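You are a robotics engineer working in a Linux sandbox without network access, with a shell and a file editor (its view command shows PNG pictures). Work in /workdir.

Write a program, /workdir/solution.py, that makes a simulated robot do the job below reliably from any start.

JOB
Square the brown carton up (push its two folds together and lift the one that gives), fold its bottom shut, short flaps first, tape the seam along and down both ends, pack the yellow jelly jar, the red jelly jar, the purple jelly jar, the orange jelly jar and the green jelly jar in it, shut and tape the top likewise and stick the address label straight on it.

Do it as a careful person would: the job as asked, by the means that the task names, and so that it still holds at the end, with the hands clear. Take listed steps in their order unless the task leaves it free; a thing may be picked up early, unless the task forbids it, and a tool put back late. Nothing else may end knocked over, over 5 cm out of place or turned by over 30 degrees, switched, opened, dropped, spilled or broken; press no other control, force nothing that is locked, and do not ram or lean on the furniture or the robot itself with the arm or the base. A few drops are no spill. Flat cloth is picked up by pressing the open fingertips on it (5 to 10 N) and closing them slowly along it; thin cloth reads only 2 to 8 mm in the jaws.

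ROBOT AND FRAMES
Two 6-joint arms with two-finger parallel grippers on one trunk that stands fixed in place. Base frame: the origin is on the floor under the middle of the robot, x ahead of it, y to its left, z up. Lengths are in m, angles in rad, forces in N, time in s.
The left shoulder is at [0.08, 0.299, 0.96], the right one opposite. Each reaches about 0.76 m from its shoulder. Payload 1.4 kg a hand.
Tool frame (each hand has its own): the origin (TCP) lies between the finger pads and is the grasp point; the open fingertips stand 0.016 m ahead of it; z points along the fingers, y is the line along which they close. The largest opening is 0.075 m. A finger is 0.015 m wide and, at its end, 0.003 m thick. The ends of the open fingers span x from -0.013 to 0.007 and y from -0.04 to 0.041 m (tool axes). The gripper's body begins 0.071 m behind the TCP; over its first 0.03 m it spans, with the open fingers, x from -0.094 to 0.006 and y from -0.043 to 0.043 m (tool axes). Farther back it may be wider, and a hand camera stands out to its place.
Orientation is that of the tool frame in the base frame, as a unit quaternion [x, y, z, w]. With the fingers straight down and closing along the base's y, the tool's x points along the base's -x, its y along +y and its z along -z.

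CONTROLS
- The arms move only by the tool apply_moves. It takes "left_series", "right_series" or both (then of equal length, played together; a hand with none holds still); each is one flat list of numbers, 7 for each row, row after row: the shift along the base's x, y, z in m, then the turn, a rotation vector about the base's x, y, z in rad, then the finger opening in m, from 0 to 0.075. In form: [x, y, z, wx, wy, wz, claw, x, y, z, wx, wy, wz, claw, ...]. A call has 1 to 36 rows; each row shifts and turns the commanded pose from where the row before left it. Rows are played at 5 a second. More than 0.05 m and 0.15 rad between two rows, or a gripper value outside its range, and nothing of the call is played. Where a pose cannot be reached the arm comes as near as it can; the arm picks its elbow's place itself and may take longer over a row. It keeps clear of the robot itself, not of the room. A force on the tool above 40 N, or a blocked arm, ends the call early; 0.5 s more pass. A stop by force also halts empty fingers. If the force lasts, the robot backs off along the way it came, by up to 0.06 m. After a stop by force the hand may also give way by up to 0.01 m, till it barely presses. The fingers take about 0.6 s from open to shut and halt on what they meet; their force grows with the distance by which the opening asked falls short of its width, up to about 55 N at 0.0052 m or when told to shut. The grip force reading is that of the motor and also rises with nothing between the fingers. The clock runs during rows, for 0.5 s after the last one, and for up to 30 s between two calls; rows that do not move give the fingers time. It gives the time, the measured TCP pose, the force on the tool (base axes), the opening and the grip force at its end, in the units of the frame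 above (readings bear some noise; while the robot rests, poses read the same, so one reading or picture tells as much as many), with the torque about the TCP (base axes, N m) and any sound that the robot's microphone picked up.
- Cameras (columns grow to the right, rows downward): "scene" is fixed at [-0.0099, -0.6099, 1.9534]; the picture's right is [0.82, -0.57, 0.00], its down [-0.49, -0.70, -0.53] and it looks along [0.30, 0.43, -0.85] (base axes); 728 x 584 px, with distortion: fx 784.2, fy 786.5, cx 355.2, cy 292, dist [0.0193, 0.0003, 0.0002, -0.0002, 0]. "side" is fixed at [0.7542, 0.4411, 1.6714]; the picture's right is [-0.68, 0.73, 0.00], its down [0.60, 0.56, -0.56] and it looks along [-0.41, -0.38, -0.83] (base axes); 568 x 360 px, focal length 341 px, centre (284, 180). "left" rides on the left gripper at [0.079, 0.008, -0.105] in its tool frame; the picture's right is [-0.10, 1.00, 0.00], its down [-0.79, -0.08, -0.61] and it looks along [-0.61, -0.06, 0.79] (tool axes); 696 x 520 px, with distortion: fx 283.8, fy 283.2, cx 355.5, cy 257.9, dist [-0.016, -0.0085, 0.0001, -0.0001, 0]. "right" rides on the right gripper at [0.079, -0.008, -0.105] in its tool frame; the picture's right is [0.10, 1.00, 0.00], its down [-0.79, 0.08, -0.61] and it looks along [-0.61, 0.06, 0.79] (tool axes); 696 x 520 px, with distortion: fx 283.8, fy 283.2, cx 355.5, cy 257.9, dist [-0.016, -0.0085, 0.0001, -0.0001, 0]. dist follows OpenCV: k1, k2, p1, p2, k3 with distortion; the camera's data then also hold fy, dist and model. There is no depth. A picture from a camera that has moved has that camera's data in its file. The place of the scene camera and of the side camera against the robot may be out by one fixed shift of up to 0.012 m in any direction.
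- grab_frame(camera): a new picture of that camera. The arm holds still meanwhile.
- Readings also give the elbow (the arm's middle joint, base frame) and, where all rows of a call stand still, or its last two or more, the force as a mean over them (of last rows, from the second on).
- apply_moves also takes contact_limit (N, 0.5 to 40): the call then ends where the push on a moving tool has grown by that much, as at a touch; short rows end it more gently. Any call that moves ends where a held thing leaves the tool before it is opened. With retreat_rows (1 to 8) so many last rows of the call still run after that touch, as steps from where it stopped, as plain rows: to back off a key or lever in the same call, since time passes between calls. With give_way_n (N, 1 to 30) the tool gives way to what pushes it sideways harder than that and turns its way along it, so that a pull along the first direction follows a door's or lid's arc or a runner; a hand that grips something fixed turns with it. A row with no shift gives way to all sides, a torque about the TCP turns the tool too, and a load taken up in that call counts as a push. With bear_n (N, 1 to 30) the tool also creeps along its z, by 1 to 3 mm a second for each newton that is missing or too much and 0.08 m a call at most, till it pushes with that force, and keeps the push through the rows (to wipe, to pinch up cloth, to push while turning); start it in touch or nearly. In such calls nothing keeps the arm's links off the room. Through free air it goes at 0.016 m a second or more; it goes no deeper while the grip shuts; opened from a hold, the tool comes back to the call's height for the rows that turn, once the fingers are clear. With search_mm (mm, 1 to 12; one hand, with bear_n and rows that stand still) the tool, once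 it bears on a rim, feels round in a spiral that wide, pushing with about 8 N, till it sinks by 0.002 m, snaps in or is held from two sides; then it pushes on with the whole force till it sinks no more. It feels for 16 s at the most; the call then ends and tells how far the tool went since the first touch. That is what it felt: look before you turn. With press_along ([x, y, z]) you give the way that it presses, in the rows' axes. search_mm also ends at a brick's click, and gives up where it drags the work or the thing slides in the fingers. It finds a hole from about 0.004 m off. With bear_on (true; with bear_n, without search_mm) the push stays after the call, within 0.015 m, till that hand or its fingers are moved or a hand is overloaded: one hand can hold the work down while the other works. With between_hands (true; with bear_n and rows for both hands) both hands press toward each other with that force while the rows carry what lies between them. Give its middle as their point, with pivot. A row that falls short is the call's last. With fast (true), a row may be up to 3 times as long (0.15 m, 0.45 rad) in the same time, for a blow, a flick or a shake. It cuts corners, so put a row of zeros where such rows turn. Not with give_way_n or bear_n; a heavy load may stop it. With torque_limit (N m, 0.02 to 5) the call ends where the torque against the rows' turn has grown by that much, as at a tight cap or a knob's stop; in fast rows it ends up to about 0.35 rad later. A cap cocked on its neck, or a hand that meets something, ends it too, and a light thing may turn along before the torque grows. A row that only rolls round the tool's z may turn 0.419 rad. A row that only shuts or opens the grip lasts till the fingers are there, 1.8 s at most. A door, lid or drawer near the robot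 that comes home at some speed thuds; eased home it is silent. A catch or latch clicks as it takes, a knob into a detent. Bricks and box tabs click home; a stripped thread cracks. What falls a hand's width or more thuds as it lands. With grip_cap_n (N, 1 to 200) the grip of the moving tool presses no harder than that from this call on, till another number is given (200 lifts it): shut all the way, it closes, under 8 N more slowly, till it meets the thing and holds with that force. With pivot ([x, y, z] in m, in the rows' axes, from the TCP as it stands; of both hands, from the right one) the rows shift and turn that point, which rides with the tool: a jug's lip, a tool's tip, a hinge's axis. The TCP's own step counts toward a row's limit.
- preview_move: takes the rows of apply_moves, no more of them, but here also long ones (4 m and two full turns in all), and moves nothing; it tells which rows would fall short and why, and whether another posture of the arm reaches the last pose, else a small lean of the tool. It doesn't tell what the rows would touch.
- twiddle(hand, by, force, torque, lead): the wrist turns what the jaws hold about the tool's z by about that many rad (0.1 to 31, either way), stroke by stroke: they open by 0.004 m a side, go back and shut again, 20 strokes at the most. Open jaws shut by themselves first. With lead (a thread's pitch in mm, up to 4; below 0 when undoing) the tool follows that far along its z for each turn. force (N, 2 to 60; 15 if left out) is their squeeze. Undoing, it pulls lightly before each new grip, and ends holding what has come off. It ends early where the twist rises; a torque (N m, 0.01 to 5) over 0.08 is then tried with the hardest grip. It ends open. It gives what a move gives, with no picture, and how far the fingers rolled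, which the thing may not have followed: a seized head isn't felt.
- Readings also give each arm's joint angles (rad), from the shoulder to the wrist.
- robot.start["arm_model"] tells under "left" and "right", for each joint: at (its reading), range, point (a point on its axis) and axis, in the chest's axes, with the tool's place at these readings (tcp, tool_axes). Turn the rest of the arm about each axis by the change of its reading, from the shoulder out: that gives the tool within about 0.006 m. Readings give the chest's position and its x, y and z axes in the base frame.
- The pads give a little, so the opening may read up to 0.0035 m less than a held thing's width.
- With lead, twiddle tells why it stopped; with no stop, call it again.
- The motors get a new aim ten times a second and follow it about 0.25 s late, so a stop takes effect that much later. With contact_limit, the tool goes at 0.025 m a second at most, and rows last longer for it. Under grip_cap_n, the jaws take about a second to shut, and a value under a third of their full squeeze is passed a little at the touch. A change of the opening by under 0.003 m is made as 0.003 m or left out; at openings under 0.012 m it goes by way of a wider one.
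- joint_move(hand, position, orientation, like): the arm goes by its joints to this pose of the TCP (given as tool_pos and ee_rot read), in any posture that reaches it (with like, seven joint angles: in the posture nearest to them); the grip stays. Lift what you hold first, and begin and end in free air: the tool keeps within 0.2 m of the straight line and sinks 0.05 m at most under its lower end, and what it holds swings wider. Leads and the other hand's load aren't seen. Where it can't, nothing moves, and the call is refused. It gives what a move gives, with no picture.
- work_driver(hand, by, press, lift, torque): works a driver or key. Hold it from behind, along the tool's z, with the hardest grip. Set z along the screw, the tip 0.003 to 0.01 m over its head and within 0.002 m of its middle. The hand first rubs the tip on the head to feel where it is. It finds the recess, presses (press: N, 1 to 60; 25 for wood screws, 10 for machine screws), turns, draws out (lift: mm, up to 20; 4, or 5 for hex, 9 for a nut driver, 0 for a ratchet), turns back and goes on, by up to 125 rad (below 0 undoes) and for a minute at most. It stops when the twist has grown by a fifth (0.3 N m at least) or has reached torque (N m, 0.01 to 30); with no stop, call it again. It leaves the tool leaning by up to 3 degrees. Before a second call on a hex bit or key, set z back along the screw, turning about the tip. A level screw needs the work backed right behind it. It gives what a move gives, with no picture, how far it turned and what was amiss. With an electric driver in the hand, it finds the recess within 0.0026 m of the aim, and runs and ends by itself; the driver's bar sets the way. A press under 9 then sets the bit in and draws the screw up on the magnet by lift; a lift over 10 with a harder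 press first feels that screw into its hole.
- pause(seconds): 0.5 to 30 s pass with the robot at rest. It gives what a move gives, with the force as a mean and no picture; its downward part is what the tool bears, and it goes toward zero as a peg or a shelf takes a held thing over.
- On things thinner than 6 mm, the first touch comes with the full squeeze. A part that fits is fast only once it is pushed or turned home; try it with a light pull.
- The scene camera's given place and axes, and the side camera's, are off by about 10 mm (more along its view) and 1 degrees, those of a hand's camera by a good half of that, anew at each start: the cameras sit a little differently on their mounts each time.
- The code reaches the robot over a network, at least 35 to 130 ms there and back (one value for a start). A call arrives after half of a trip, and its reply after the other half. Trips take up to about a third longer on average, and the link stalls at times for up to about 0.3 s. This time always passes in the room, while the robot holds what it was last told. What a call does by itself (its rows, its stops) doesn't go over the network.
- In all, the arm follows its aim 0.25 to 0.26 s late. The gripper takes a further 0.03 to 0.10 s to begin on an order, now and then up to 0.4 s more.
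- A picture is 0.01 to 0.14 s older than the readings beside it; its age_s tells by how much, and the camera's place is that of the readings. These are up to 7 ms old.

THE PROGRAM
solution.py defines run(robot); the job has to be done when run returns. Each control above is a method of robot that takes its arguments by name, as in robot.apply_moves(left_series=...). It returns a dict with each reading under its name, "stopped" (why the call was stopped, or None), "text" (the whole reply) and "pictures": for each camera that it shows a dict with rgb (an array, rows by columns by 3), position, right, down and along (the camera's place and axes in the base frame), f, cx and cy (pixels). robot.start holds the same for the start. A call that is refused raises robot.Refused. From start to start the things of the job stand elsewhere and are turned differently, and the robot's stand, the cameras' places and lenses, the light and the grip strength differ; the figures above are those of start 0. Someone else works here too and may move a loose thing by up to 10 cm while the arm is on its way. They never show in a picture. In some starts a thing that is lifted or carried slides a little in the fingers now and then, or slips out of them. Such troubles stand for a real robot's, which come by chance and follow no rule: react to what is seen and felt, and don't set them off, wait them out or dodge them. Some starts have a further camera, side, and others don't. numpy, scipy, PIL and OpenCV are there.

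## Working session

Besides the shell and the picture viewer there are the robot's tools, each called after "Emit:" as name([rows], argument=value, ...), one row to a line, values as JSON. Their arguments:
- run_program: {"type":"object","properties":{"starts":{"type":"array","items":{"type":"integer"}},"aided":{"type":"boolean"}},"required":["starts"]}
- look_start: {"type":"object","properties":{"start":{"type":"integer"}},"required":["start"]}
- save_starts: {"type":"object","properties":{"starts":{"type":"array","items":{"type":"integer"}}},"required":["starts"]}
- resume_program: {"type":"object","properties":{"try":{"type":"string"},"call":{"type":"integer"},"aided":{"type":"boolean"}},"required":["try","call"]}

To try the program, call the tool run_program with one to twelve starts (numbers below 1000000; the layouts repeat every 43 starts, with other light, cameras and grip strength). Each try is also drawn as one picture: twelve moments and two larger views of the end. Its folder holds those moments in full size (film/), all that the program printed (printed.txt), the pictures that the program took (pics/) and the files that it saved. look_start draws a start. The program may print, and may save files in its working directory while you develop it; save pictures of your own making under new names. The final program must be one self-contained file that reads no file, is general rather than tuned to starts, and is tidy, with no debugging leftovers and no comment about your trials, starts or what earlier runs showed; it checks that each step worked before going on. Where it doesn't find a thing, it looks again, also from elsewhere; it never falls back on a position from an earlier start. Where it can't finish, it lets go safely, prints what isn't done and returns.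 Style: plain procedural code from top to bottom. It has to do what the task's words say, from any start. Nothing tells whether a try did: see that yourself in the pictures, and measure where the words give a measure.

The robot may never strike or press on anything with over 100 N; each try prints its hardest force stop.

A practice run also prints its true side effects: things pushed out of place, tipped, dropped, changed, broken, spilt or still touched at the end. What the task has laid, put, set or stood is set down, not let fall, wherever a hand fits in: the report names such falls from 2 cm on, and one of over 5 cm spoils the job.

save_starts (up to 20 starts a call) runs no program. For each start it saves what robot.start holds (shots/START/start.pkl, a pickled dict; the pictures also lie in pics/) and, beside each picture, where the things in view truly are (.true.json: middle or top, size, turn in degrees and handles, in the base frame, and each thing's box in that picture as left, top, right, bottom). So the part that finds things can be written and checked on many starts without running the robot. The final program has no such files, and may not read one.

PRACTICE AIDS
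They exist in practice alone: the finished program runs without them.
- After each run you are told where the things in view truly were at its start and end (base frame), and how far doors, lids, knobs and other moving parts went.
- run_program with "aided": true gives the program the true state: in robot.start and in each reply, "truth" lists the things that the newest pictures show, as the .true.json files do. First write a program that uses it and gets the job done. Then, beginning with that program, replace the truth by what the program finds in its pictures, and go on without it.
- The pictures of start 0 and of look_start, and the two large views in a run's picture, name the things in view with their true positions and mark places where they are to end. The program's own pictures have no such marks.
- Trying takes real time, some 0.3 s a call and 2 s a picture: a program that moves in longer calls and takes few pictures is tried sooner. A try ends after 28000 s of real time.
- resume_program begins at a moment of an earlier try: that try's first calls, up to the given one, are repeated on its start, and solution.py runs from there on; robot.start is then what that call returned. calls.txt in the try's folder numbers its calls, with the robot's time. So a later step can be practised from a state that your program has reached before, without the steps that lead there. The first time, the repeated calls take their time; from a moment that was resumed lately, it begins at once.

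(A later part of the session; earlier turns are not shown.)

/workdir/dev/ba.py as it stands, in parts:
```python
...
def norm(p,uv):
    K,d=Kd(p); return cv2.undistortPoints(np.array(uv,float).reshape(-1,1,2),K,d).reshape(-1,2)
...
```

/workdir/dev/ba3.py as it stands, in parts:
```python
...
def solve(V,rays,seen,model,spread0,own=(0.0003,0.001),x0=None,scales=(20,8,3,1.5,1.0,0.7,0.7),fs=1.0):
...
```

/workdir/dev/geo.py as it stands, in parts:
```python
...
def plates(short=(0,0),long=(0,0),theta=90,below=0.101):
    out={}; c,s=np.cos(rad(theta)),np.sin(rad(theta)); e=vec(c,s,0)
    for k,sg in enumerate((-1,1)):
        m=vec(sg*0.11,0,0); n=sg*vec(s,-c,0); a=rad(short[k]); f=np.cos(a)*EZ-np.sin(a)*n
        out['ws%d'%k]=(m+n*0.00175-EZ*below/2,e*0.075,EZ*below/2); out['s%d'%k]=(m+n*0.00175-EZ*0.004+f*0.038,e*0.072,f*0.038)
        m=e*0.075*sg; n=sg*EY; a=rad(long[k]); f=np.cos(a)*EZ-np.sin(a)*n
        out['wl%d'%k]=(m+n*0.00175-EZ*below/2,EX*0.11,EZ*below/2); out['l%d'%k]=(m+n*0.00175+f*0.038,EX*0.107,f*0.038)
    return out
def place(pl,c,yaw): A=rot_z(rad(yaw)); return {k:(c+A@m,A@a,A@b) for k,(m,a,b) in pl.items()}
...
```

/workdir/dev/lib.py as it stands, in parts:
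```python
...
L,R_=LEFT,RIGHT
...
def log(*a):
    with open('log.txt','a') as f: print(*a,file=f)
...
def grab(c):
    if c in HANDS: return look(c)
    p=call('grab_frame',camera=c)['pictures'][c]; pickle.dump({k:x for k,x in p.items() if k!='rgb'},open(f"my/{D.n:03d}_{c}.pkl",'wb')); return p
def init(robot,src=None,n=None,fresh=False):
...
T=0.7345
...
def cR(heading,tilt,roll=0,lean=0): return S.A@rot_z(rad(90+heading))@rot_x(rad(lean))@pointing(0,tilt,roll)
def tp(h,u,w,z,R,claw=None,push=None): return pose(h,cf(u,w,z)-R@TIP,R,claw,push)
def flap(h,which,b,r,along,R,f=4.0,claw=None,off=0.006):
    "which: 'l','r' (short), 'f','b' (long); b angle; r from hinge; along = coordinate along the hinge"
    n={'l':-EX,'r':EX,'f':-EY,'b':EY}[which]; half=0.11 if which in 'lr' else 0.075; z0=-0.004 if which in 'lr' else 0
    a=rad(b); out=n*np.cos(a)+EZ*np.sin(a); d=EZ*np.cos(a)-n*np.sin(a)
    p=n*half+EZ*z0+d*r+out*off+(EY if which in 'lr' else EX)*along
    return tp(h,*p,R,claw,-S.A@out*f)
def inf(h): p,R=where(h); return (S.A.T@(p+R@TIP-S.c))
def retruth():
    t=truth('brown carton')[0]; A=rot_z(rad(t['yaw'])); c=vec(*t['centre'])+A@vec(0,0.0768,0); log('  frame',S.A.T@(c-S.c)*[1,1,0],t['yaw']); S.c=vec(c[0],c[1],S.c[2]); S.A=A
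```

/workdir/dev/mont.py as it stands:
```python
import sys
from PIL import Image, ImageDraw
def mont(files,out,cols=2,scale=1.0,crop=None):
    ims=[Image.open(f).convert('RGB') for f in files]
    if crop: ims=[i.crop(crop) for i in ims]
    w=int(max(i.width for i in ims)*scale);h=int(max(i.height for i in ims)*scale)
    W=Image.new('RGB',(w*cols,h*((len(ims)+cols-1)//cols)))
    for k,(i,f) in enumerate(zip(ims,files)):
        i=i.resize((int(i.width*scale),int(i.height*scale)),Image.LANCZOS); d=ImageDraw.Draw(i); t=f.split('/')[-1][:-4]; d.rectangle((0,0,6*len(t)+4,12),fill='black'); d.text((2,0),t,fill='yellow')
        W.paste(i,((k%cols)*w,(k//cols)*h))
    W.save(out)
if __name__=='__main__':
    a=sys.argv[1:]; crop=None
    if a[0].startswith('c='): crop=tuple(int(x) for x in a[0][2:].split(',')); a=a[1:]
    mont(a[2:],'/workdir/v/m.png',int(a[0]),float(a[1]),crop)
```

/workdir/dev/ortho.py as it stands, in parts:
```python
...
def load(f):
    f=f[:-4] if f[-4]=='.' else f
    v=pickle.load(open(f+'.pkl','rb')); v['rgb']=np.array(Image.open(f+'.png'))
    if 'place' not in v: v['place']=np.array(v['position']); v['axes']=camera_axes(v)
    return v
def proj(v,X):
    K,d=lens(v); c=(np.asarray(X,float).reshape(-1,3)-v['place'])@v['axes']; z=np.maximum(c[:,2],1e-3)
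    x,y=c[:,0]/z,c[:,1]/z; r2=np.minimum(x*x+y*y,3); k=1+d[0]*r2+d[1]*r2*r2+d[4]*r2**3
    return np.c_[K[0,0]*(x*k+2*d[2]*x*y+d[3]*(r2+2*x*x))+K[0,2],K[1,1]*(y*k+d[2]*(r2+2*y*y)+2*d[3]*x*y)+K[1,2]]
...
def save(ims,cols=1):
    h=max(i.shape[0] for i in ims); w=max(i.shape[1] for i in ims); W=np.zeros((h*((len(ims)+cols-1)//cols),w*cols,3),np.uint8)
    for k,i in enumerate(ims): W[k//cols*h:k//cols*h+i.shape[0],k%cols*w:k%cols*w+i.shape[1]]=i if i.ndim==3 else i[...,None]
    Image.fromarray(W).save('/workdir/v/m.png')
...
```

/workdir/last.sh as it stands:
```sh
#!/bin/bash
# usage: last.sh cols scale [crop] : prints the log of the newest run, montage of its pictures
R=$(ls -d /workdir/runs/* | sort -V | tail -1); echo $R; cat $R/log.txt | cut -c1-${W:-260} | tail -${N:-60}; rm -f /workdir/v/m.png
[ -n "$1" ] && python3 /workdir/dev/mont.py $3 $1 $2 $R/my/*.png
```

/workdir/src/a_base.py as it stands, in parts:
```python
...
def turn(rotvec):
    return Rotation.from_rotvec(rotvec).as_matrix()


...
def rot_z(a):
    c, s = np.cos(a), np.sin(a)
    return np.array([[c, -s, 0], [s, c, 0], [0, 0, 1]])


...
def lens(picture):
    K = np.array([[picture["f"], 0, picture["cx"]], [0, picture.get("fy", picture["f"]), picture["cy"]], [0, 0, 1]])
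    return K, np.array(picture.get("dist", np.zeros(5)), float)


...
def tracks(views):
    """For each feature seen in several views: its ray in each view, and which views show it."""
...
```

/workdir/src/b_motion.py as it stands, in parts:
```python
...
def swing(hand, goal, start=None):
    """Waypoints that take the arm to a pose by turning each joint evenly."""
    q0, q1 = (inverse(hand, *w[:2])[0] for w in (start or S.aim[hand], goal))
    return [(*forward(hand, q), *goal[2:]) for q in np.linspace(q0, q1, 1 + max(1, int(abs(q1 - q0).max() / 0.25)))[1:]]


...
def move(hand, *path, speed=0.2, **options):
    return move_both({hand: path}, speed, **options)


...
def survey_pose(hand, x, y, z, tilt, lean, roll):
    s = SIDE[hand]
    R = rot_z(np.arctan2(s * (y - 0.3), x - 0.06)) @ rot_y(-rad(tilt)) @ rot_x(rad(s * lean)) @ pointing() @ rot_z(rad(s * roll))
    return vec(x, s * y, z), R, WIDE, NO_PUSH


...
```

```bash
cd /workdir; cat > solution.py <<'E'
import sys; sys.path.insert(0,'/workdir/dev')
from lib import *
@main
def run(robot):
    init(robot,'036',48)
    retruth()
    R=cR(0,25,90)
    move(L,tp(L,-0.07,0.02,0.012,R,push=-1*EZ),tp(L,-0.085,0.0,0.008,cR(0,25,45),push=-2*EZ),tp(L,-0.092,0.0,0.004,cR(0,25,0),push=-3*EZ),tp(L,-0.092,0.0,-0.003,cR(0,25,0),push=-8*EZ),speed=0.03); log(inf(L))
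    retruth()
    Q=cR(90,50,0)
    move(R_,tp(R_,0.15,0.03,0.12,Q,0.0),tp(R_,0.15,0.0,0.06,Q,0.0))
    move(R_,flap(R_,'r',0,0.062,0,Q,0,off=0.02))
    for b in (15,30,60,100): move(R_,flap(R_,'r',b-15,0.062,0,Q,f=3),flap(R_,'r',b,0.06 if b<70 else 0.045,0,Q,f=3),speed=0.05); log(inf(R_))
    grab('side'); grab(R_); grab(L)
E
```

```text
(no output)
```

Emit:
resume_program(try="runs/036_start17", call=48, aided=true)

```text
start 17: the program ran to its end; ended at 90 s after 10 calls; force stops 0; side effects: pc carton left bottom is still touched; pc carton right bottom is still touched; picture: runs/038_start17/film.png
truly, at the start (base frame, m): brown carton middle [0.445, 0.085, 0.742], turned -90.0 degrees; jelly jar middle [0.331, 0.439, 0.772], turned 65.0 degrees; brown carton inside top [0.4, 0.085, 0.818], turned -90.0 degrees; jelly jar middle [0.409, 0.342, 0.772], turned -115.0 degrees; jelly jar middle [0.426, 0.441, 0.772], turned -154.0 degrees; jelly jar middle [0.51, -0.43, 0.772], turned -110.0 degrees; jelly jar middle [0.369, -0.496, 0.772], turned 27.0 degrees; address label middle [0.54, 0.305, 0.815], turned -90.0 degrees; red tape gun middle [0.489, -0.303, 0.769], turned 5.0 degrees; parcel twine middle [0.61, -0.49, 0.778], turned -90.0 degrees; brown carton right bottom flap middle [0.36, -0.1, 0.744], turned to -0.0 degrees (shut 90.0, open 0.0); gift tag box middle [0.57, 0.535, 0.755], turned -82.0 degrees; brown carton right wall middle [0.445, -0.1, 0.744], turned to 2.0 degrees (shut 90.0, open 0.0); brown carton back bottom flap middle [0.356, -0.065, 0.751], turned to 0.0 degrees (shut 90.0, open 0.0); brown carton back wall middle [0.445, -0.065, 0.751], turned to 178.0 degrees (shut 90.0, open 0.0); label feeder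 middle [0.566, 0.305, 0.777], turned -90.0 degrees
truly, at the end (base frame, m): brown carton middle [0.364, 0.081, 0.866], turned -128.0 degrees; jelly jar middle [0.331, 0.439, 0.772], turned 65.0 degrees; brown carton inside top [0.424, 0.033, 0.911], turned -128.0 degrees; jelly jar middle [0.409, 0.342, 0.772], turned -115.0 degrees; jelly jar middle [0.426, 0.441, 0.772], turned -154.0 degrees; jelly jar middle [0.51, -0.43, 0.772], turned -110.0 degrees; jelly jar middle [0.369, -0.496, 0.772], turned 27.0 degrees; address label middle [0.54, 0.305, 0.815], turned -90.0 degrees; brown carton right bottom flap middle [0.378, -0.029, 0.922], turned to 77.2 degrees (shut 90.0, open 0.0); brown carton left bottom flap middle [0.467, 0.09, 0.904], turned to 103.5 degrees (shut 90.0, open 0.0); brown carton right wall middle [0.353, -0.058, 0.866], turned to 87.3 degrees (shut 90.0, open 0.0); brown carton back bottom flap middle [0.483, -0.021, 0.955], turned to -4.2 degrees (shut 90.0, open 0.0); brown carton back wall middle [0.481, -0.019, 0.866], turned to 92.7 degrees (shut 90.0, open 0.0); brown carton front bottom flap middle [0.363, 0.081, 0.955], turned to -1.4 degrees (shut 90.0, open 0.0); brown carton left top flap middle [0.492, 0.119, 0.782], turned to -1.3 degrees (shut 90.0, open 0.0); brown carton right top flap middle [0.354, -0.057, 0.782], turned to 1.3 degrees (shut 90.0, open 0.0)
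truly, parts that move: brown carton right bottom flap turns from 90 (shut) to 0 (open) degrees: -0 at the start, -1.4 to 77.2 on the way, 77.2 at the end; brown carton right wall turns from 90 (shut) to 0 (open) degrees: 2 at the start, 2 to 87.4 on the way, 87.3 at the end; brown carton back bottom flap turns from 90 (shut) to 0 (open) degrees: 0 at the start, -4.2 to 0 on the way, -4.2 at the end; brown carton back wall turns from 90 (shut) to 0 (open) degrees: 178 at the start, 92.6 to 178 on the way, 92.7 at the end; brown carton left bottom flap turns from 90 (shut) to 0 (open) degrees: 97.5 at the start, 97.5 to 103.5 on the way, 103.5 at the end; brown carton left wall turns from 90 (shut) to 0 (open) degrees: 87.4 at the start, 87.3 to 87.4 on the way, 87.3 at the end; brown carton front bottom flap turns from 90 (shut) to 0 (open) degrees: -1.5 at the start, -1.5 to -1.4 on the way, -1.4 at the end; brown carton left top flap turns from 90 (shut) to 0 (open) degrees: -1.3 at the start, -1.3 to -1.3 on the way, -1.3 at the end
```

```bash
cd /workdir; ./last.sh 3 0.7
```

```text
/workdir/runs/038_start17
  frame [ 0.  0. -0.] -131.0
#49 [81] L[0.477 0.082 0.913] e[-4 -1 -10] r2 F[-1 0 5] o0 g43 C[0.364 0.08 0.866] y-128 t90 bb:-4 bt:-0 bw:93 fb:-1 lb:103 lt:-1 lw:87 rb:-1
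[-0.089 -0.003 -0.013]
  frame [-0.017 -0.017 -0.   ] -128.0
#50 [83] R[0.326 -0.096 0.981] e[1 -1 -1] r1 F[1 0 3] o0 g43 C[0.364 0.08 0.866] y-128 t90 bb:-4 bw:93 fb:-1 lb:103 lt:-1 lw:87 rb:-1 rw:87
#51 [84] R[0.335 -0.083 0.975] e[-2 -3 -4] r1 F[-2 -3 -1] o0 g44 C[0.364 0.08 0.866] y-128 t90 bb:-4 bw:93 fb:-1 lb:103 lt:-1 lw:87 rb:-1 rw:87
#52 [85] R[0.361 -0.05 0.988] e[6 6 11] r3 F[-3 -2 0] o0 g43 C[0.364 0.081 0.866] y-128 t90 bb:-4 bw:93 fb:-1 lb:103 lt:-1 lw:87 rb:9 rw:87
[0.091 0.001 0.067]
#53 [86] R[0.369 -0.04 0.985] e[4 4 12] r3 F[-3 -2 3] o0 g44 C[0.364 0.081 0.866] y-128 t90 bb:-4 bw:93 fb:-1 lb:103 lt:-1 lw:87 rb:18 rw:87
[0.079 0.001 0.064]
#54 [88] R[0.387 -0.019 0.968] e[8 6 15] r4 F[-2 -3 3] o0 g43 C[0.364 0.081 0.866] y-128 t90 bb:-4 bw:93 fb:-1 lb:103 lt:-1 lw:87 rb:44 rw:87
[0.051 0.002 0.047]
#55 [89] R[0.39 -0.016 0.933] e[13 11 17] r4 F[4 3 5] o0 g43 C[0.364 0.081 0.866] y-128 t90 bb:-4 bw:93 fb:-1 lb:104 lt:-1 lw:87 rb:77 rw:87
[0.047 0.003 0.012]
```

View /workdir/v/m.png

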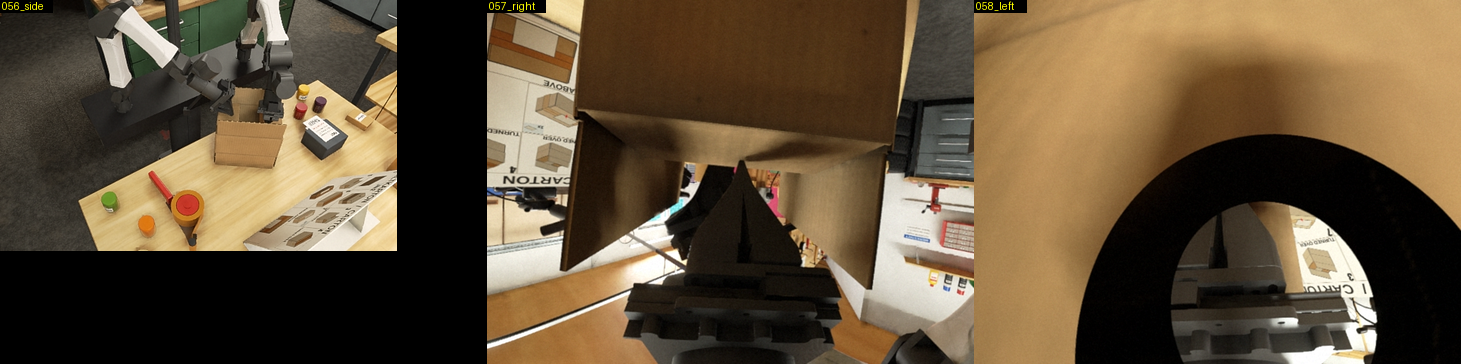

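```bash
cd /workdir; cat >> dev/lib.py <<'E'
def flap(h,which,b,r,along,R,f=3.0,claw=None,off=0.006,fr=0.0,shift=(0,0,0)):
    n={'l':-EX,'r':EX,'f':-EY,'b':EY}[which]; half=0.11 if which in 'lr' else 0.075; z0=-0.004 if which in 'lr' else 0
    a=rad(b); out=n*np.cos(a)+EZ*np.sin(a); d=EZ*np.cos(a)-n*np.sin(a)
    p=n*half+EZ*z0+d*r+out*off+(EY if which in 'lr' else EX)*along+vec(*shift)
    return tp(h,*p,R,claw,-S.A@(out*f+d*fr))
E
cat > solution.py <<'E'
import sys; sys.path.insert(0,'/workdir/dev')
from lib import *
@main
def run(robot):
    init(robot,'038',55)
    retruth()
    Q=cR(90,58,0); R=cR(0,25,0)
    move(R_,flap(R_,'r',60,0.04,0,Q,f=0,off=0.015),flap(R_,'r',60,0.025,0,Q,f=0,off=0.012),flap(R_,'r',80,0.025,0,Q,f=4),flap(R_,'r',100,0.025,0,Q,f=8),speed=0.03); log(inf(R_))
    move(L,flap(L,'l',50,0.03,0,R,f=0,off=0.02),tp(L,-0.085,-0.015,0.06,R),speed=0.05)
    retruth()
    sh=(0.039,0,0)
    move(L,flap(L,'l',45,0.068,-0.015,R,f=0,off=0.02,claw=0.075,shift=sh),speed=0.05)
    for b in (70,97): move(L,flap(L,'l',b-15,0.068,-0.015,R,f=1,shift=sh),flap(L,'l',b,0.07,-0.015,R,f=2,shift=sh),speed=0.04); log(inf(L))
    move(L,tp(L,0,-0.015,-0.012,R,push=-5*EZ))
    move(R_,tp(R_,0.10,0,0.02,Q,push=0*EZ),tp(R_,0.15,0,0.04,Q),speed=0.05); log(inf(L)); grab('side'); grab(R_)
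    retruth()
    move(R_,tp(R_,0.17,0,0.09,Q),tp(R_,0.16,0.115,0.09,Q),tp(R_,0.09,0.115,0.07,Q),flap(R_,'b',-8,0.055,0.09,Q,f=0,off=0.02),speed=0.1)
    for b,o in ((10,0.014),(25,0.01),(50,0.006),(80,0.006)): move(R_,flap(R_,'b',b-8,0.055,0.09,Q,f=3,fr=3*np.cos(rad(b)),off=o),flap(R_,'b',b,0.055,0.09,Q,f=4,fr=3*np.cos(rad(b)),off=o),speed=0.04); log(inf(R_))
    grab('side')
E
```

```text
(no output)
```

Emit:
resume_program(try="runs/038_start17", call=55, aided=true)

```text
start 17: the program ran to its end; ended at 115 s after 15 calls; force stops 0; side effects: pc carton back bottom is still touched; pc carton left bottom is still touched; pc carton right bottom is still touched; picture: runs/039_start17/film.png
truly, at the start (base frame, m): brown carton middle [0.445, 0.085, 0.742], turned -90.0 degrees; jelly jar middle [0.331, 0.439, 0.772], turned 65.0 degrees; brown carton inside top [0.4, 0.085, 0.818], turned -90.0 degrees; jelly jar middle [0.409, 0.342, 0.772], turned -115.0 degrees; jelly jar middle [0.426, 0.441, 0.772], turned -154.0 degrees; jelly jar middle [0.51, -0.43, 0.772], turned -110.0 degrees; jelly jar middle [0.369, -0.496, 0.772], turned 27.0 degrees; address label middle [0.54, 0.305, 0.815], turned -90.0 degrees; red tape gun middle [0.489, -0.303, 0.769], turned 5.0 degrees; parcel twine middle [0.61, -0.49, 0.778], turned -90.0 degrees; brown carton right bottom flap middle [0.36, -0.1, 0.744], turned to -0.0 degrees (shut 90.0, open 0.0); gift tag box middle [0.57, 0.535, 0.755], turned -82.0 degrees; brown carton right wall middle [0.445, -0.1, 0.744], turned to 2.0 degrees (shut 90.0, open 0.0); brown carton back bottom flap middle [0.356, -0.065, 0.751], turned to 0.0 degrees (shut 90.0, open 0.0); brown carton back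 wall middle [0.445, -0.065, 0.751], turned to 178.0 degrees (shut 90.0, open 0.0); label feeder middle [0.566, 0.305, 0.777], turned -90.0 degrees
truly, at the end (base frame, m): brown carton middle [0.361, 0.094, 0.866], turned -126.0 degrees; jelly jar middle [0.331, 0.439, 0.772], turned 65.0 degrees; brown carton inside top [0.423, 0.049, 0.911], turned -126.0 degrees; jelly jar middle [0.409, 0.342, 0.772], turned -115.0 degrees; jelly jar middle [0.426, 0.441, 0.772], turned -154.0 degrees; jelly jar middle [0.51, -0.43, 0.772], turned -110.0 degrees; jelly jar middle [0.369, -0.496, 0.772], turned 27.0 degrees; address label middle [0.54, 0.305, 0.815], turned -90.0 degrees; brown carton front bottom flap middle [0.36, 0.094, 0.955], turned to -1.5 degrees (shut 90.0, open 0.0); brown carton left bottom flap middle [0.467, 0.111, 0.93], turned to 63.2 degrees (shut 90.0, open 0.0); brown carton right bottom flap middle [0.372, -0.023, 0.941], turned to 42.9 degrees (shut 90.0, open 0.0); brown carton back bottom flap middle [0.482, 0.002, 0.955], turned to 2.3 degrees (shut 90.0, open 0.0); brown carton back wall middle [0.483, 0.001, 0.866], turned to 91.4 degrees (shut 90.0, open 0.0); brown carton right wall middle [0.357, -0.044, 0.866], turned to 88.6 degrees (shut 90.0, open 0.0); brown carton left wall middle [0.487, 0.138, 0.866], turned to 88.6 degrees (shut 90.0, open 0.0); brown carton front top flap middle [0.365, 0.091, 0.778], turned to 7.0 degrees (shut 90.0, open 0.0)
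truly, parts that move: brown carton right bottom flap turns from 90 (shut) to 0 (open) degrees: -0 at the start, -1.4 to 76.8 on the way, 42.9 at the end; brown carton right wall turns from 90 (shut) to 0 (open) degrees: 2 at the start, 2 to 88.6 on the way, 88.6 at the end; brown carton back bottom flap turns from 90 (shut) to 0 (open) degrees: 0 at the start, -4.2 to 2.3 on the way, 2.3 at the end; brown carton back wall turns from 90 (shut) to 0 (open) degrees: 178 at the start, 91.4 to 178 on the way, 91.4 at the end; brown carton left bottom flap turns from 90 (shut) to 0 (open) degrees: 97.5 at the start, 61.6 to 103.8 on the way, 63.2 at the end; brown carton left wall turns from 90 (shut) to 0 (open) degrees: 87.4 at the start, 86.4 to 88.6 on the way, 88.6 at the end; brown carton front bottom flap turns from 90 (shut) to 0 (open) degrees: -1.5 at the start, -1.6 to -1.4 on the way, -1.5 at the end; brown carton left top flap turns from 90 (shut) to 0 (open) degrees: -1.3 at the start, -1.3 to -1.3 on the way, -1.3 at the end
```

```bash
cd /workdir; ./last.sh 3 0.8
```

```text
/workdir/runs/039_start17
  frame [-0.001 -0.001 -0.   ] -128.0
#56 [93] R[0.36 -0.049 0.919] e[-4 -6 2] r1 F[-7 -5 14] o0 g43 C[0.367 0.085 0.866] y-128 t90 bb:-4 bw:93 fb:-1 lb:104 lw:87 rb:38 rt:1 rw:87
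[ 0.092 -0.    -0.001]
#57 [96] L[0.447 0.121 0.954] e[-13 7 -32] r7 F[5 -2 1] o0 g44 C[0.368 0.088 0.866] y-127 t90 bb:-4 bw:93 fb:-1 lb:63 lw:87 rb:38 rt:1 rw:87
  frame [-0.009 -0.001 -0.   ] -127.0
#58 [97] L[0.436 0.084 0.982] e[2 -1 -3] r0 F[1 1 0] o75 g0 C[0.368 0.088 0.866] y-127 t90 bb:-4 bw:93 fb:-1 lb:62 lw:87 rb:38 rt:1 rw:87
#59 [99] L[0.412 0.06 0.945] e[-4 0 -7] r2 F[1 0 1] o75 g0 C[0.369 0.088 0.866] y-127 t90 bb:-4 bw:93 fb:-1 lb:62 lw:87 rb:38 rt:1 rw:87
[-0.004 -0.019  0.018]
#60 [101] L[0.42 0.062 0.93 ] e[8 6 10] r2 F[0 4 6] o74 g0 C[0.369 0.088 0.866] y-126 t90 bb:-4 bw:94 fb:-2 lb:62 lw:86 rb:43 rt:1 rw:86
[-0.011 -0.013  0.004]
#61 [102] L[0.421 0.061 0.929] e[9 6 15] r2 F[5 3 12] o74 g0 C[0.369 0.088 0.866] y-126 t90 bb:-4 bw:94 fb:-2 lb:62 lw:86 rb:43 rt:1 rw:86
#62 [104] R[0.297 -0.112 0.91 ] e[-33 -23 -50] r13 F[2 2 0] o0 g44 C[0.369 0.088 0.866] y-126 t90 bb:-4 bw:94 fb:-2 ft:-0 lb:62 lw:86 rb:43 rw:86
[-0.01  -0.011  0.004]
  frame [-0.002  0.001 -0.   ] -126.0
#65 [109] R[0.452 -0.102 0.969] e[0 -1 -3] r1 F[-2 -1 -2] o0 g43 C[0.369 0.087 0.866] y-126 t90 bb:-4 bw:94 fb:-2 ft:-1 lb:62 lw:86 rb:43 rw:86
#66 [110] R[0.433 -0.098 0.964] e[-1 -11 -13] r3 F[4 -3 3] o0 g43 C[0.368 0.088 0.866] y-127 t90 bb:0 bw:94 fb:-2 ft:2 lb:63 lw:86 rb:43 rw:86
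[0.1   0.085 0.043]
#67 [112] R[0.428 -0.097 0.961] e[9 -21 -13] r5 F[5 -5 3] o0 g43 C[0.366 0.09 0.866] y-127 t90 bb:0 bw:94 fb:-2 ft:3 lb:63 lw:86 rb:43 rw:86
[0.102 0.081 0.04 ]
#68 [113] R[0.424 -0.092 0.96 ] e[25 -30 0] r9 F[5 -8 6] o0 g43 C[0.364 0.091 0.866] y-127 t90 bb:1 bw:93 fb:-2 ft:5 lb:63 lw:87 rb:43 rw:87
[0.1   0.077 0.04 ]
#69 [114] R[0.424 -0.085 0.954] e[36 -31 19] r11 F[-1 -8 6] o0 g43 C[0.361 0.094 0.866] y-126 t90 bb:2 bw:92 fb:-2 ft:7 lb:63 lw:88 rb:43 rw:88
[0.094 0.073 0.035]
```

View /workdir/v/m.png

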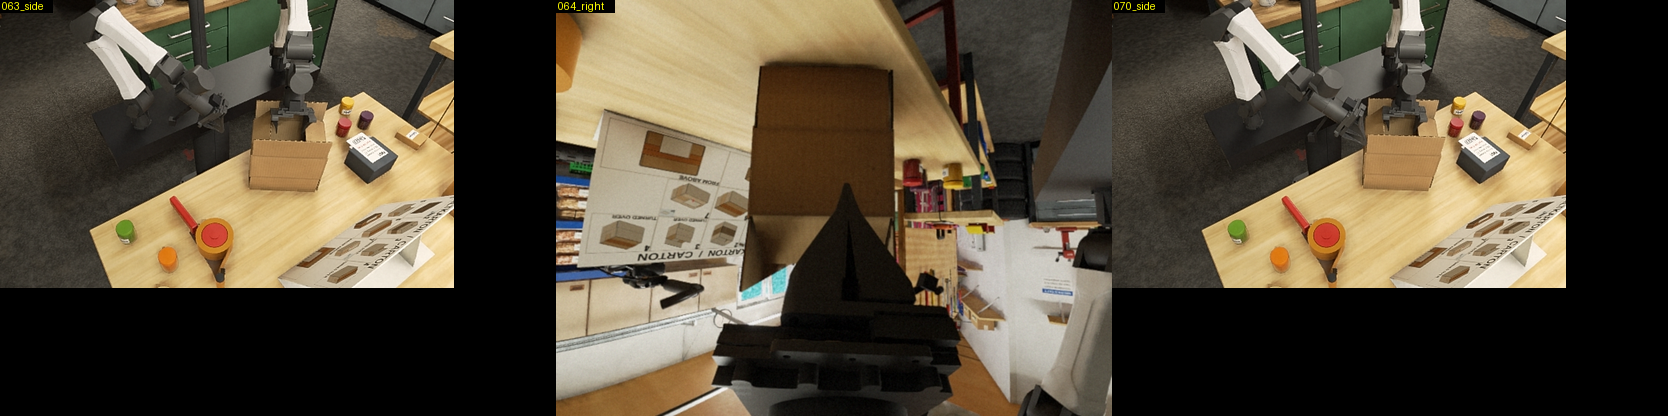

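```bash
cd /workdir; cat > solution.py <<'E'
import sys; sys.path.insert(0,'/workdir/dev')
from lib import *
@main
def run(robot):
    init(robot,'039',56)
    grab(R_); grab('side'); grab('scene')
    for t in S.reply['truth']:
        if 'pivot' in t: log(t['name'],S.A.T@(vec(*t['pivot'])-S.c),t['now'])
E
```

```text
(no output)
```

Emit:
resume_program(try="runs/039_start17", call=56, aided=true)

```text
start 17: the program ran to its end; ended at 94 s after 3 calls; force stops 0; side effects: pc carton left bottom is still touched; pc carton right bottom is still touched; picture: runs/040_start17/film.png
truly, at the start (base frame, m): brown carton middle [0.445, 0.085, 0.742], turned -90.0 degrees; jelly jar middle [0.331, 0.439, 0.772], turned 65.0 degrees; brown carton inside top [0.4, 0.085, 0.818], turned -90.0 degrees; jelly jar middle [0.409, 0.342, 0.772], turned -115.0 degrees; jelly jar middle [0.426, 0.441, 0.772], turned -154.0 degrees; jelly jar middle [0.51, -0.43, 0.772], turned -110.0 degrees; jelly jar middle [0.369, -0.496, 0.772], turned 27.0 degrees; address label middle [0.54, 0.305, 0.815], turned -90.0 degrees; red tape gun middle [0.489, -0.303, 0.769], turned 5.0 degrees; parcel twine middle [0.61, -0.49, 0.778], turned -90.0 degrees; brown carton right bottom flap middle [0.36, -0.1, 0.744], turned to -0.0 degrees (shut 90.0, open 0.0); gift tag box middle [0.57, 0.535, 0.755], turned -82.0 degrees; brown carton right wall middle [0.445, -0.1, 0.744], turned to 2.0 degrees (shut 90.0, open 0.0); brown carton back bottom flap middle [0.356, -0.065, 0.751], turned to 0.0 degrees (shut 90.0, open 0.0); brown carton back wall middle [0.445, -0.065, 0.751], turned to 178.0 degrees (shut 90.0, open 0.0); label feeder middle [0.566,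 0.305, 0.777], turned -90.0 degrees
truly, at the end (base frame, m): brown carton middle [0.368, 0.085, 0.866], turned -127.0 degrees; jelly jar middle [0.331, 0.439, 0.772], turned 65.0 degrees; brown carton inside top [0.429, 0.038, 0.911], turned -127.0 degrees; jelly jar middle [0.409, 0.342, 0.772], turned -115.0 degrees; jelly jar middle [0.426, 0.441, 0.772], turned -154.0 degrees; jelly jar middle [0.51, -0.43, 0.772], turned -110.0 degrees; jelly jar middle [0.369, -0.496, 0.772], turned 27.0 degrees; address label middle [0.54, 0.305, 0.815], turned -90.0 degrees; brown carton left bottom flap middle [0.471, 0.096, 0.904], turned to 103.8 degrees (shut 90.0, open 0.0); brown carton right bottom flap middle [0.373, -0.035, 0.943], turned to 37.6 degrees (shut 90.0, open 0.0); brown carton right wall middle [0.358, -0.053, 0.866], turned to 87.3 degrees (shut 90.0, open 0.0); brown carton back bottom flap middle [0.488, -0.015, 0.955], turned to -4.2 degrees (shut 90.0, open 0.0); brown carton back wall middle [0.485, -0.014, 0.866], turned to 92.7 degrees (shut 90.0, open 0.0); brown carton front bottom flap middle [0.367, 0.086, 0.955], turned to -1.4 degrees (shut 90.0, open 0.0); brown carton right top flap middle [0.359, -0.052, 0.782], turned to 1.3 degrees (shut 90.0, open 0.0); brown carton left top flap middle [0.495, 0.125, 0.782], turned to -1.3 degrees (shut 90.0, open 0.0)
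truly, parts that move: brown carton right bottom flap turns from 90 (shut) to 0 (open) degrees: -0 at the start, -0 to 76.8 on the way, 37.6 at the end; brown carton right wall turns from 90 (shut) to 0 (open) degrees: 2 at the start, 2 to 87.3 on the way, 87.3 at the end; brown carton back bottom flap turns from 90 (shut) to 0 (open) degrees: 0 at the start, -4.2 to 0 on the way, -4.2 at the end; brown carton back wall turns from 90 (shut) to 0 (open) degrees: 178 at the start, 92.7 to 178 on the way, 92.7 at the end; brown carton left bottom flap turns from 90 (shut) to 0 (open) degrees: 103.5 at the start, 103.5 to 103.8 on the way, 103.8 at the end; brown carton front bottom flap turns from 90 (shut) to 0 (open) degrees: -1.4 at the start, -1.4 to -1.4 on the way, -1.4 at the end; brown carton left top flap turns from 90 (shut) to 0 (open) degrees: -1.3 at the start, -1.3 to -1.3 on the way, -1.3 at the end; brown carton right top flap turns from 90 (shut) to 0 (open) degrees: 1.3 at the start, 1.3 to 1.3 on the way, 1.3 at the end
```

```bash
cd /workdir; ./last.sh 3 0.9
```

```text
/workdir/runs/040_start17
brown carton left bottom flap [-0.115 -0.     0.002] 103.8
brown carton right bottom flap [0.109 0.001 0.002] 37.6
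brown carton right wall [ 0.104 -0.074 -0.045] 87.3
brown carton back bottom flap [0.    0.077 0.006] -4.2
brown carton back wall [ 0.11   0.076 -0.045] 92.7
brown carton front bottom flap [-0.006 -0.076  0.006] -1.4
brown carton right top flap [ 0.109  0.001 -0.092] 1.3
brown carton left top flap [-0.115 -0.    -0.092] -1.3
```

View /workdir/v/m.png

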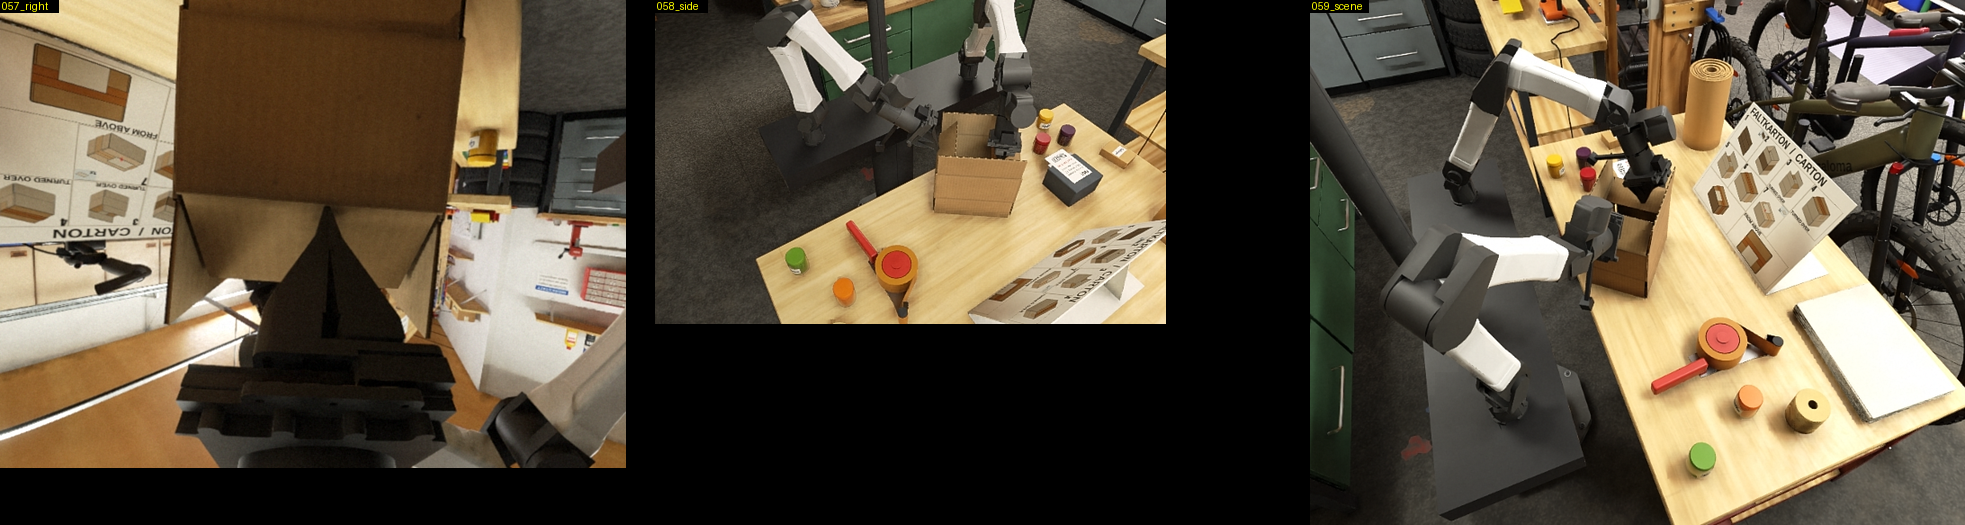

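```bash
cd /workdir; cat dev/ortho.py; cat > /tmp/p.py <<'E'
import sys; sys.path.insert(0,'/workdir/dev')
from lib import *
from geo import plates,place
from ortho import *
import pickle
v=pickle.load(open(glob.glob('/workdir/runs/040*/my/057_right.pkl')[0],'rb')); im=np.array(Image.open(glob.glob('/workdir/runs/040*/my/057_right.png')[0]))
print(v['joints'],v['place'],v['position'],v['f'],v['cx'],v['cy'])
K,d=lens(v)
A=rot_z(rad(-127.3)); c=vec(0.368,0.085,T+0.177)+A@vec(0.0035,0.0768,0)
for k,(m,a,b) in place(plates((104,37.6),(-1.4,-4.2),87.3),c,-127.3).items():
    if k in('ws1','s1','l0','l1'):
        P=np.array([m+a+b,m+a-b,m-a-b,m-a+b]); X=(P-v['place'])@v['axes']
        px=cv2.projectPoints(X,np.zeros(3),np.zeros(3),K,d)[0].reshape(-1,2); cv2.polylines(im,[px.astype(np.int32)],True,(0,255,0))
Image.fromarray(im).save('/workdir/v/m.png')
e=pickle.load(open(glob.glob('/workdir/cache/*.pkl')[0],'rb'))[0]; print(glob.glob('/workdir/cache/*'),{h:np.degrees(x[:6]) for h,x in e.items()})
E
python3 /tmp/p.py
```

```text
import sys; sys.path.insert(0,'/workdir/dev')
from lib import *
from PIL import ImageDraw
def load(f):
    f=f[:-4] if f[-4]=='.' else f
    v=pickle.load(open(f+'.pkl','rb')); v['rgb']=np.array(Image.open(f+'.png'))
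    if 'place' not in v: v['place']=np.array(v['position']); v['axes']=camera_axes(v)
    return v
def proj(v,X):
    K,d=lens(v); c=(np.asarray(X,float).reshape(-1,3)-v['place'])@v['axes']; z=np.maximum(c[:,2],1e-3)
    x,y=c[:,0]/z,c[:,1]/z; r2=np.minimum(x*x+y*y,3); k=1+d[0]*r2+d[1]*r2*r2+d[4]*r2**3
    return np.c_[K[0,0]*(x*k+2*d[2]*x*y+d[3]*(r2+2*x*x))+K[0,2],K[1,1]*(y*k+d[2]*(r2+2*y*y)+2*d[3]*x*y)+K[1,2]]
def ortho(v,o,a,b,ra,rb,res=0.0005,grid=0.02):
    # picture: columns along a, rows along b
    A,B=np.meshgrid(np.arange(ra[0],ra[1],res),np.arange(rb[0],rb[1],res)); X=np.array(o)+A[...,None]*np.array(a)+B[...,None]*np.array(b)
    uv=proj(v,X).astype(np.float32).reshape(*A.shape,2); im=Image.fromarray(cv2.remap(v['rgb'],uv[...,0],uv[...,1],cv2.INTER_CUBIC)); d=ImageDraw.Draw(im)
    if grid:
        for x in np.arange(np.ceil(ra[0]/grid)*grid,ra[1],grid):
            d.text(((x-ra[0])/res-8,0),'%d'%round(x*1000),fill='blue')
            for y in np.arange(np.ceil(rb[0]/grid)*grid,rb[1],grid): c=((x-ra[0])/res,(y-rb[0])/res); d.ellipse((c[0]-1,c[1]-1,c[0]+1,c[1]+1),fill='blue')
        for y in np.arange(np.ceil(rb[0]/grid)*grid,rb[1],grid): d.text((0,(y-rb[0])/res-5),'%d'%round(y*1000),fill='blue')
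    return np.array(im)
def save(ims,cols=1):
    h=max(i.shape[0] for i in ims); w=max(i.shape[1] for i in ims); W=np.zeros((h*((len(ims)+cols-1)//cols),w*cols,3),np.uint8)
    for k,i in enumerate(ims): W[k//cols*h:k//cols*h+i.shape[0],k%cols*w:k%cols*w+i.shape[1]]=i if i.ndim==3 else i[...,None]
    Image.fromarray(W).save('/workdir/v/m.png')
def newest(): return sorted(glob.glob('/workdir/runs/*'))[-1]
[ 0.585 -0.065  2.431 -0.113  0.215 -0.093] [ 0.286 -0.16   0.907] [ 0.269 -0.168  0.909] 283.8 355.5 257.9
['/workdir/cache/28463ddb.pkl'] {'left': array([ 1.074, -0.006,  0.09 , -0.776,  2.071,  1.519]), 'right': array([ 1.34 ,  0.069, -0.088, -5.491,  1.832, -3.996])}
```

View /workdir/v/m.png

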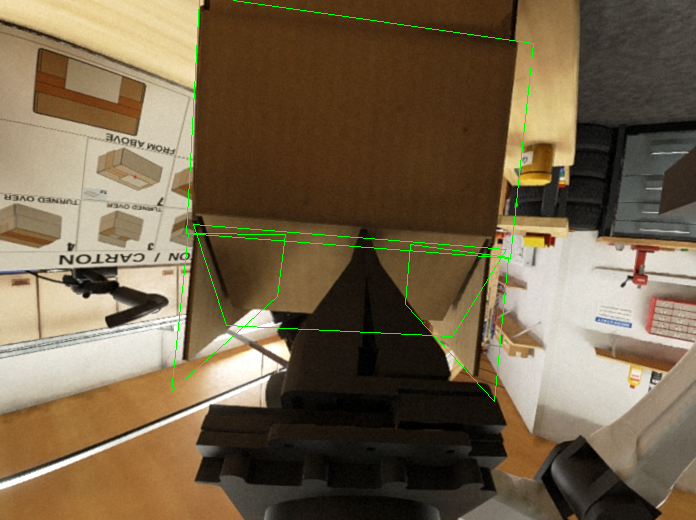

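```bash
cd /workdir; cat > /tmp/p.py <<'E'
import sys; sys.path.insert(0,'/workdir/dev')
from lib import *
from geo import plates,place
from ortho import *
ims=[]
for f,cc,yaw,sh,th in (('039*/my/064_right',(0.369,0.088),-126.3,(62,43),86.3),('038*/my/057_right',(0.364,0.081),-128,(104,77),87.3)):
    v=load(glob.glob('/workdir/runs/'+f+'.png')[0]); im=v['rgb']
    A=rot_z(rad(yaw)); c=vec(*cc,T+0.177)+A@vec(0.0035,0.0768,0)
    for k,(m,a,b) in place(plates(sh,(-1.4,-4.2),th),c,yaw).items():
        if k in('ws1','l0','l1'):
            P=np.array([m+a+b,m+a-b,m-a-b,m-a+b]); cv2.polylines(im,[proj(v,P).astype(np.int32)],True,(0,255,0))
    ims.append(im)
save(ims,2)
E
python3 /tmp/p.py
```

```text
(no output)
```

View /workdir/v/m.png

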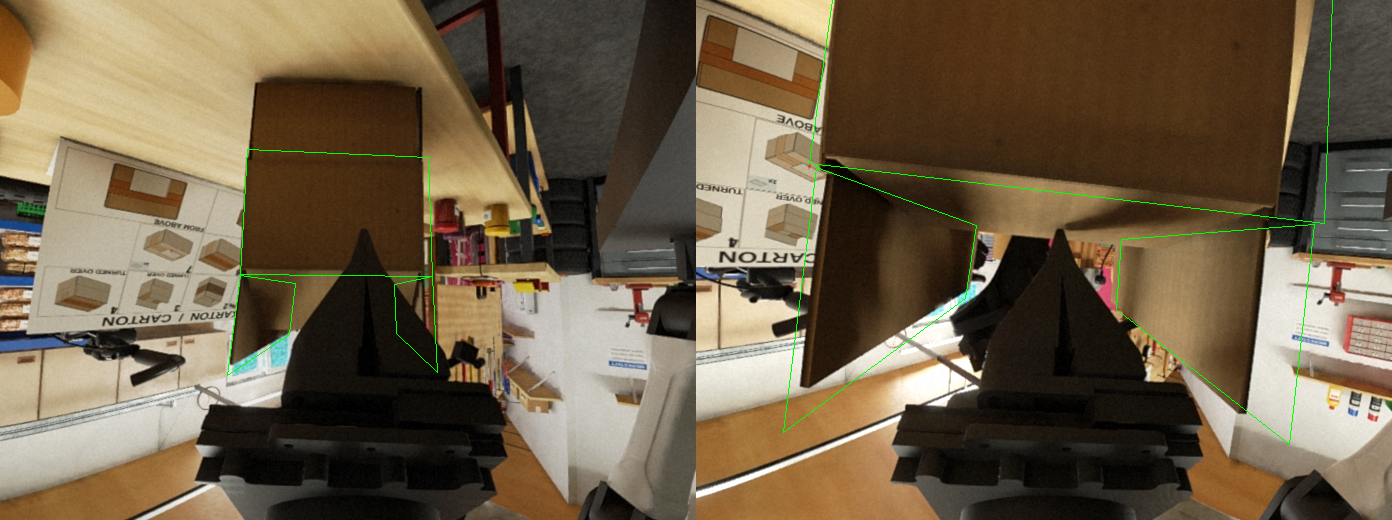

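```bash
cd /workdir; cat > /tmp/p.py <<'E'
import sys; sys.path.insert(0,'/workdir/dev')
from lib import *
from ortho import *
E_,doubt,pts,views=pickle.load(open('/workdir/cache/28463ddb.pkl','rb')); S.errors=E_
print({h:(np.degrees(e[:6]).round(2),(e[6:9]*1000).round(1),np.degrees(e[9:]).round(2)) for h,e in E_.items()})
new=[load(glob.glob('/workdir/runs/'+f+'.png')[0]) for f in ('034*/my/052_left','034*/my/053_right','036*/my/056_right','038*/my/057_right','039*/my/064_right','040*/my/057_right')]
rays,seen=tracks(views+new); n=len(views)
place=np.array([v['place'] for v in views]); axes=np.array([v['axes'] for v in views])
d=np.einsum("nij,pnj->pni",axes,rays[:,:n]/np.linalg.norm(rays[:,:n],axis=2,keepdims=True))
across=(np.eye(3)-d[...,None]*d[...,None,:])*seen[:,:n,None,None]
P=np.linalg.solve(across.sum(1)+1e-9*np.eye(3),(across@place[...,None]).sum(1))[...,0]
loc=np.einsum("nji,pnj->pni",axes,P[:,None]-place); err=np.linalg.norm(loc[...,:2]/loc[...,2:]-rays[:,:n,:2],axis=2)*284*seen[:,:n]
good=(seen[:,:n].sum(1)>=2)&(err.max(1)<1.0)&(np.linalg.eigvalsh(across.sum(1))[:,0]>0.002)
for k,v in enumerate(new):
    m=good&seen[:,n+k]; X=P[m]; r=rays[m,n+k]
    def res(x):
        l=(X-v['place']-x[:3])@(turn(x[3:])@v['axes']); return ((l[:,:2]/l[:,2:]-r[:,:2])*284).ravel()
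    if m.sum()<6: print(k,'few',m.sum()); continue
    s=least_squares(res,np.zeros(6),loss='cauchy',f_scale=3); s=least_squares(res,s.x,loss='cauchy',f_scale=0.7)
    J=s.jac; sd=np.sqrt(np.diag(np.linalg.inv(J.T@J)))*0.5
    print(v['hand'],m.sum(),(abs(s.fun).reshape(-1,2).max(1)<1.5).sum(),'d',(s.x[:3]*1000).round(1),np.degrees(s.x[3:]).round(2),'sd',(sd[:3]*1000).round(1),'raw-model',((v['position']-v['place'])*1000).round(1))
E
python3 /tmp/p.py
```

```text
{'left': (array([ 1.07, -0.01,  0.09, -0.78,  2.07,  1.52]), array([-3.1,  1.1,  3.7]), array([ 0.29, -0.06,  0.  ])), 'right': (array([ 1.34,  0.07, -0.09, -5.49,  1.83, -4.  ]), array([ 1.8, -3.3,  0.5]), array([ 0.2 , -0.35, -0.01]))}
left 6 4 d [ 68.6  88.3 -21.1] [ -2.05  -1.91 -13.23] sd [17.9 15.4 16.3] raw-model [-10.2 -11.3  15.2]
right 32 15 d [ 0.3 -5.4 -0.1] [0.81 0.28 0.48] sd [1.8 2.5 4.8] raw-model [-19.5  -9.5   7. ]
right 25 9 d [-8.3  8.1 65.8] [-1.57  6.64 -1.09] sd [ 2.5  5.4 10.1] raw-model [-16.9  -6.3   3.8]
right 14 3 d [ -9.7 -75.5 109.4] [ 1.6  11.91  7.46] sd [5.4 8.4 9. ] raw-model [-16.2  -7.7   2.6]
right 20 5 d [-9.4 -4.   1. ] [ 1.51  0.38 -0.31] sd [2.8 1.2 1.5] raw-model [-18.7  -5.2   4.5]
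right 14 7 d [  3.3 -36.9  37.4] [2.16 4.01 3.39] sd [4.2 6.3 9. ] raw-model [-16.3  -7.4   1.4]
```

```bash
cd /workdir; cat > solution.py <<'E'
import sys; sys.path.insert(0,'/workdir/dev')
from lib import *
@main
def run(robot):
    init(robot)
    P=[(0.36,0.05,0.95,35,0,0),(0.36,0.05,0.92,45,0,0),(0.36,0.05,0.92,58,0,0),(0.36,0.10,0.92,58,0,60),(0.40,0.10,0.90,65,0,100),(0.45,0.12,0.88,55,0,-90),(0.50,0.12,0.95,60,0,-100),(0.52,0.12,0.88,20,0,0),(0.42,0.3,0.95,60,0,90),(0.42,0.3,1.05,70,0,0),(0.42,0.12,1.08,75,-30,40),(0.45,0.2,0.86,0,0,0)]
    for k,e in enumerate(P):
        for h in HANDS:
            g=survey_pose(h,*e); 
            if k<3 and h==L: g=survey_pose(h,0.42,0.2,*e[2:])
            move(h,*swing(h,g),g,g); grab(h)
E
```

```text
(no output)
```

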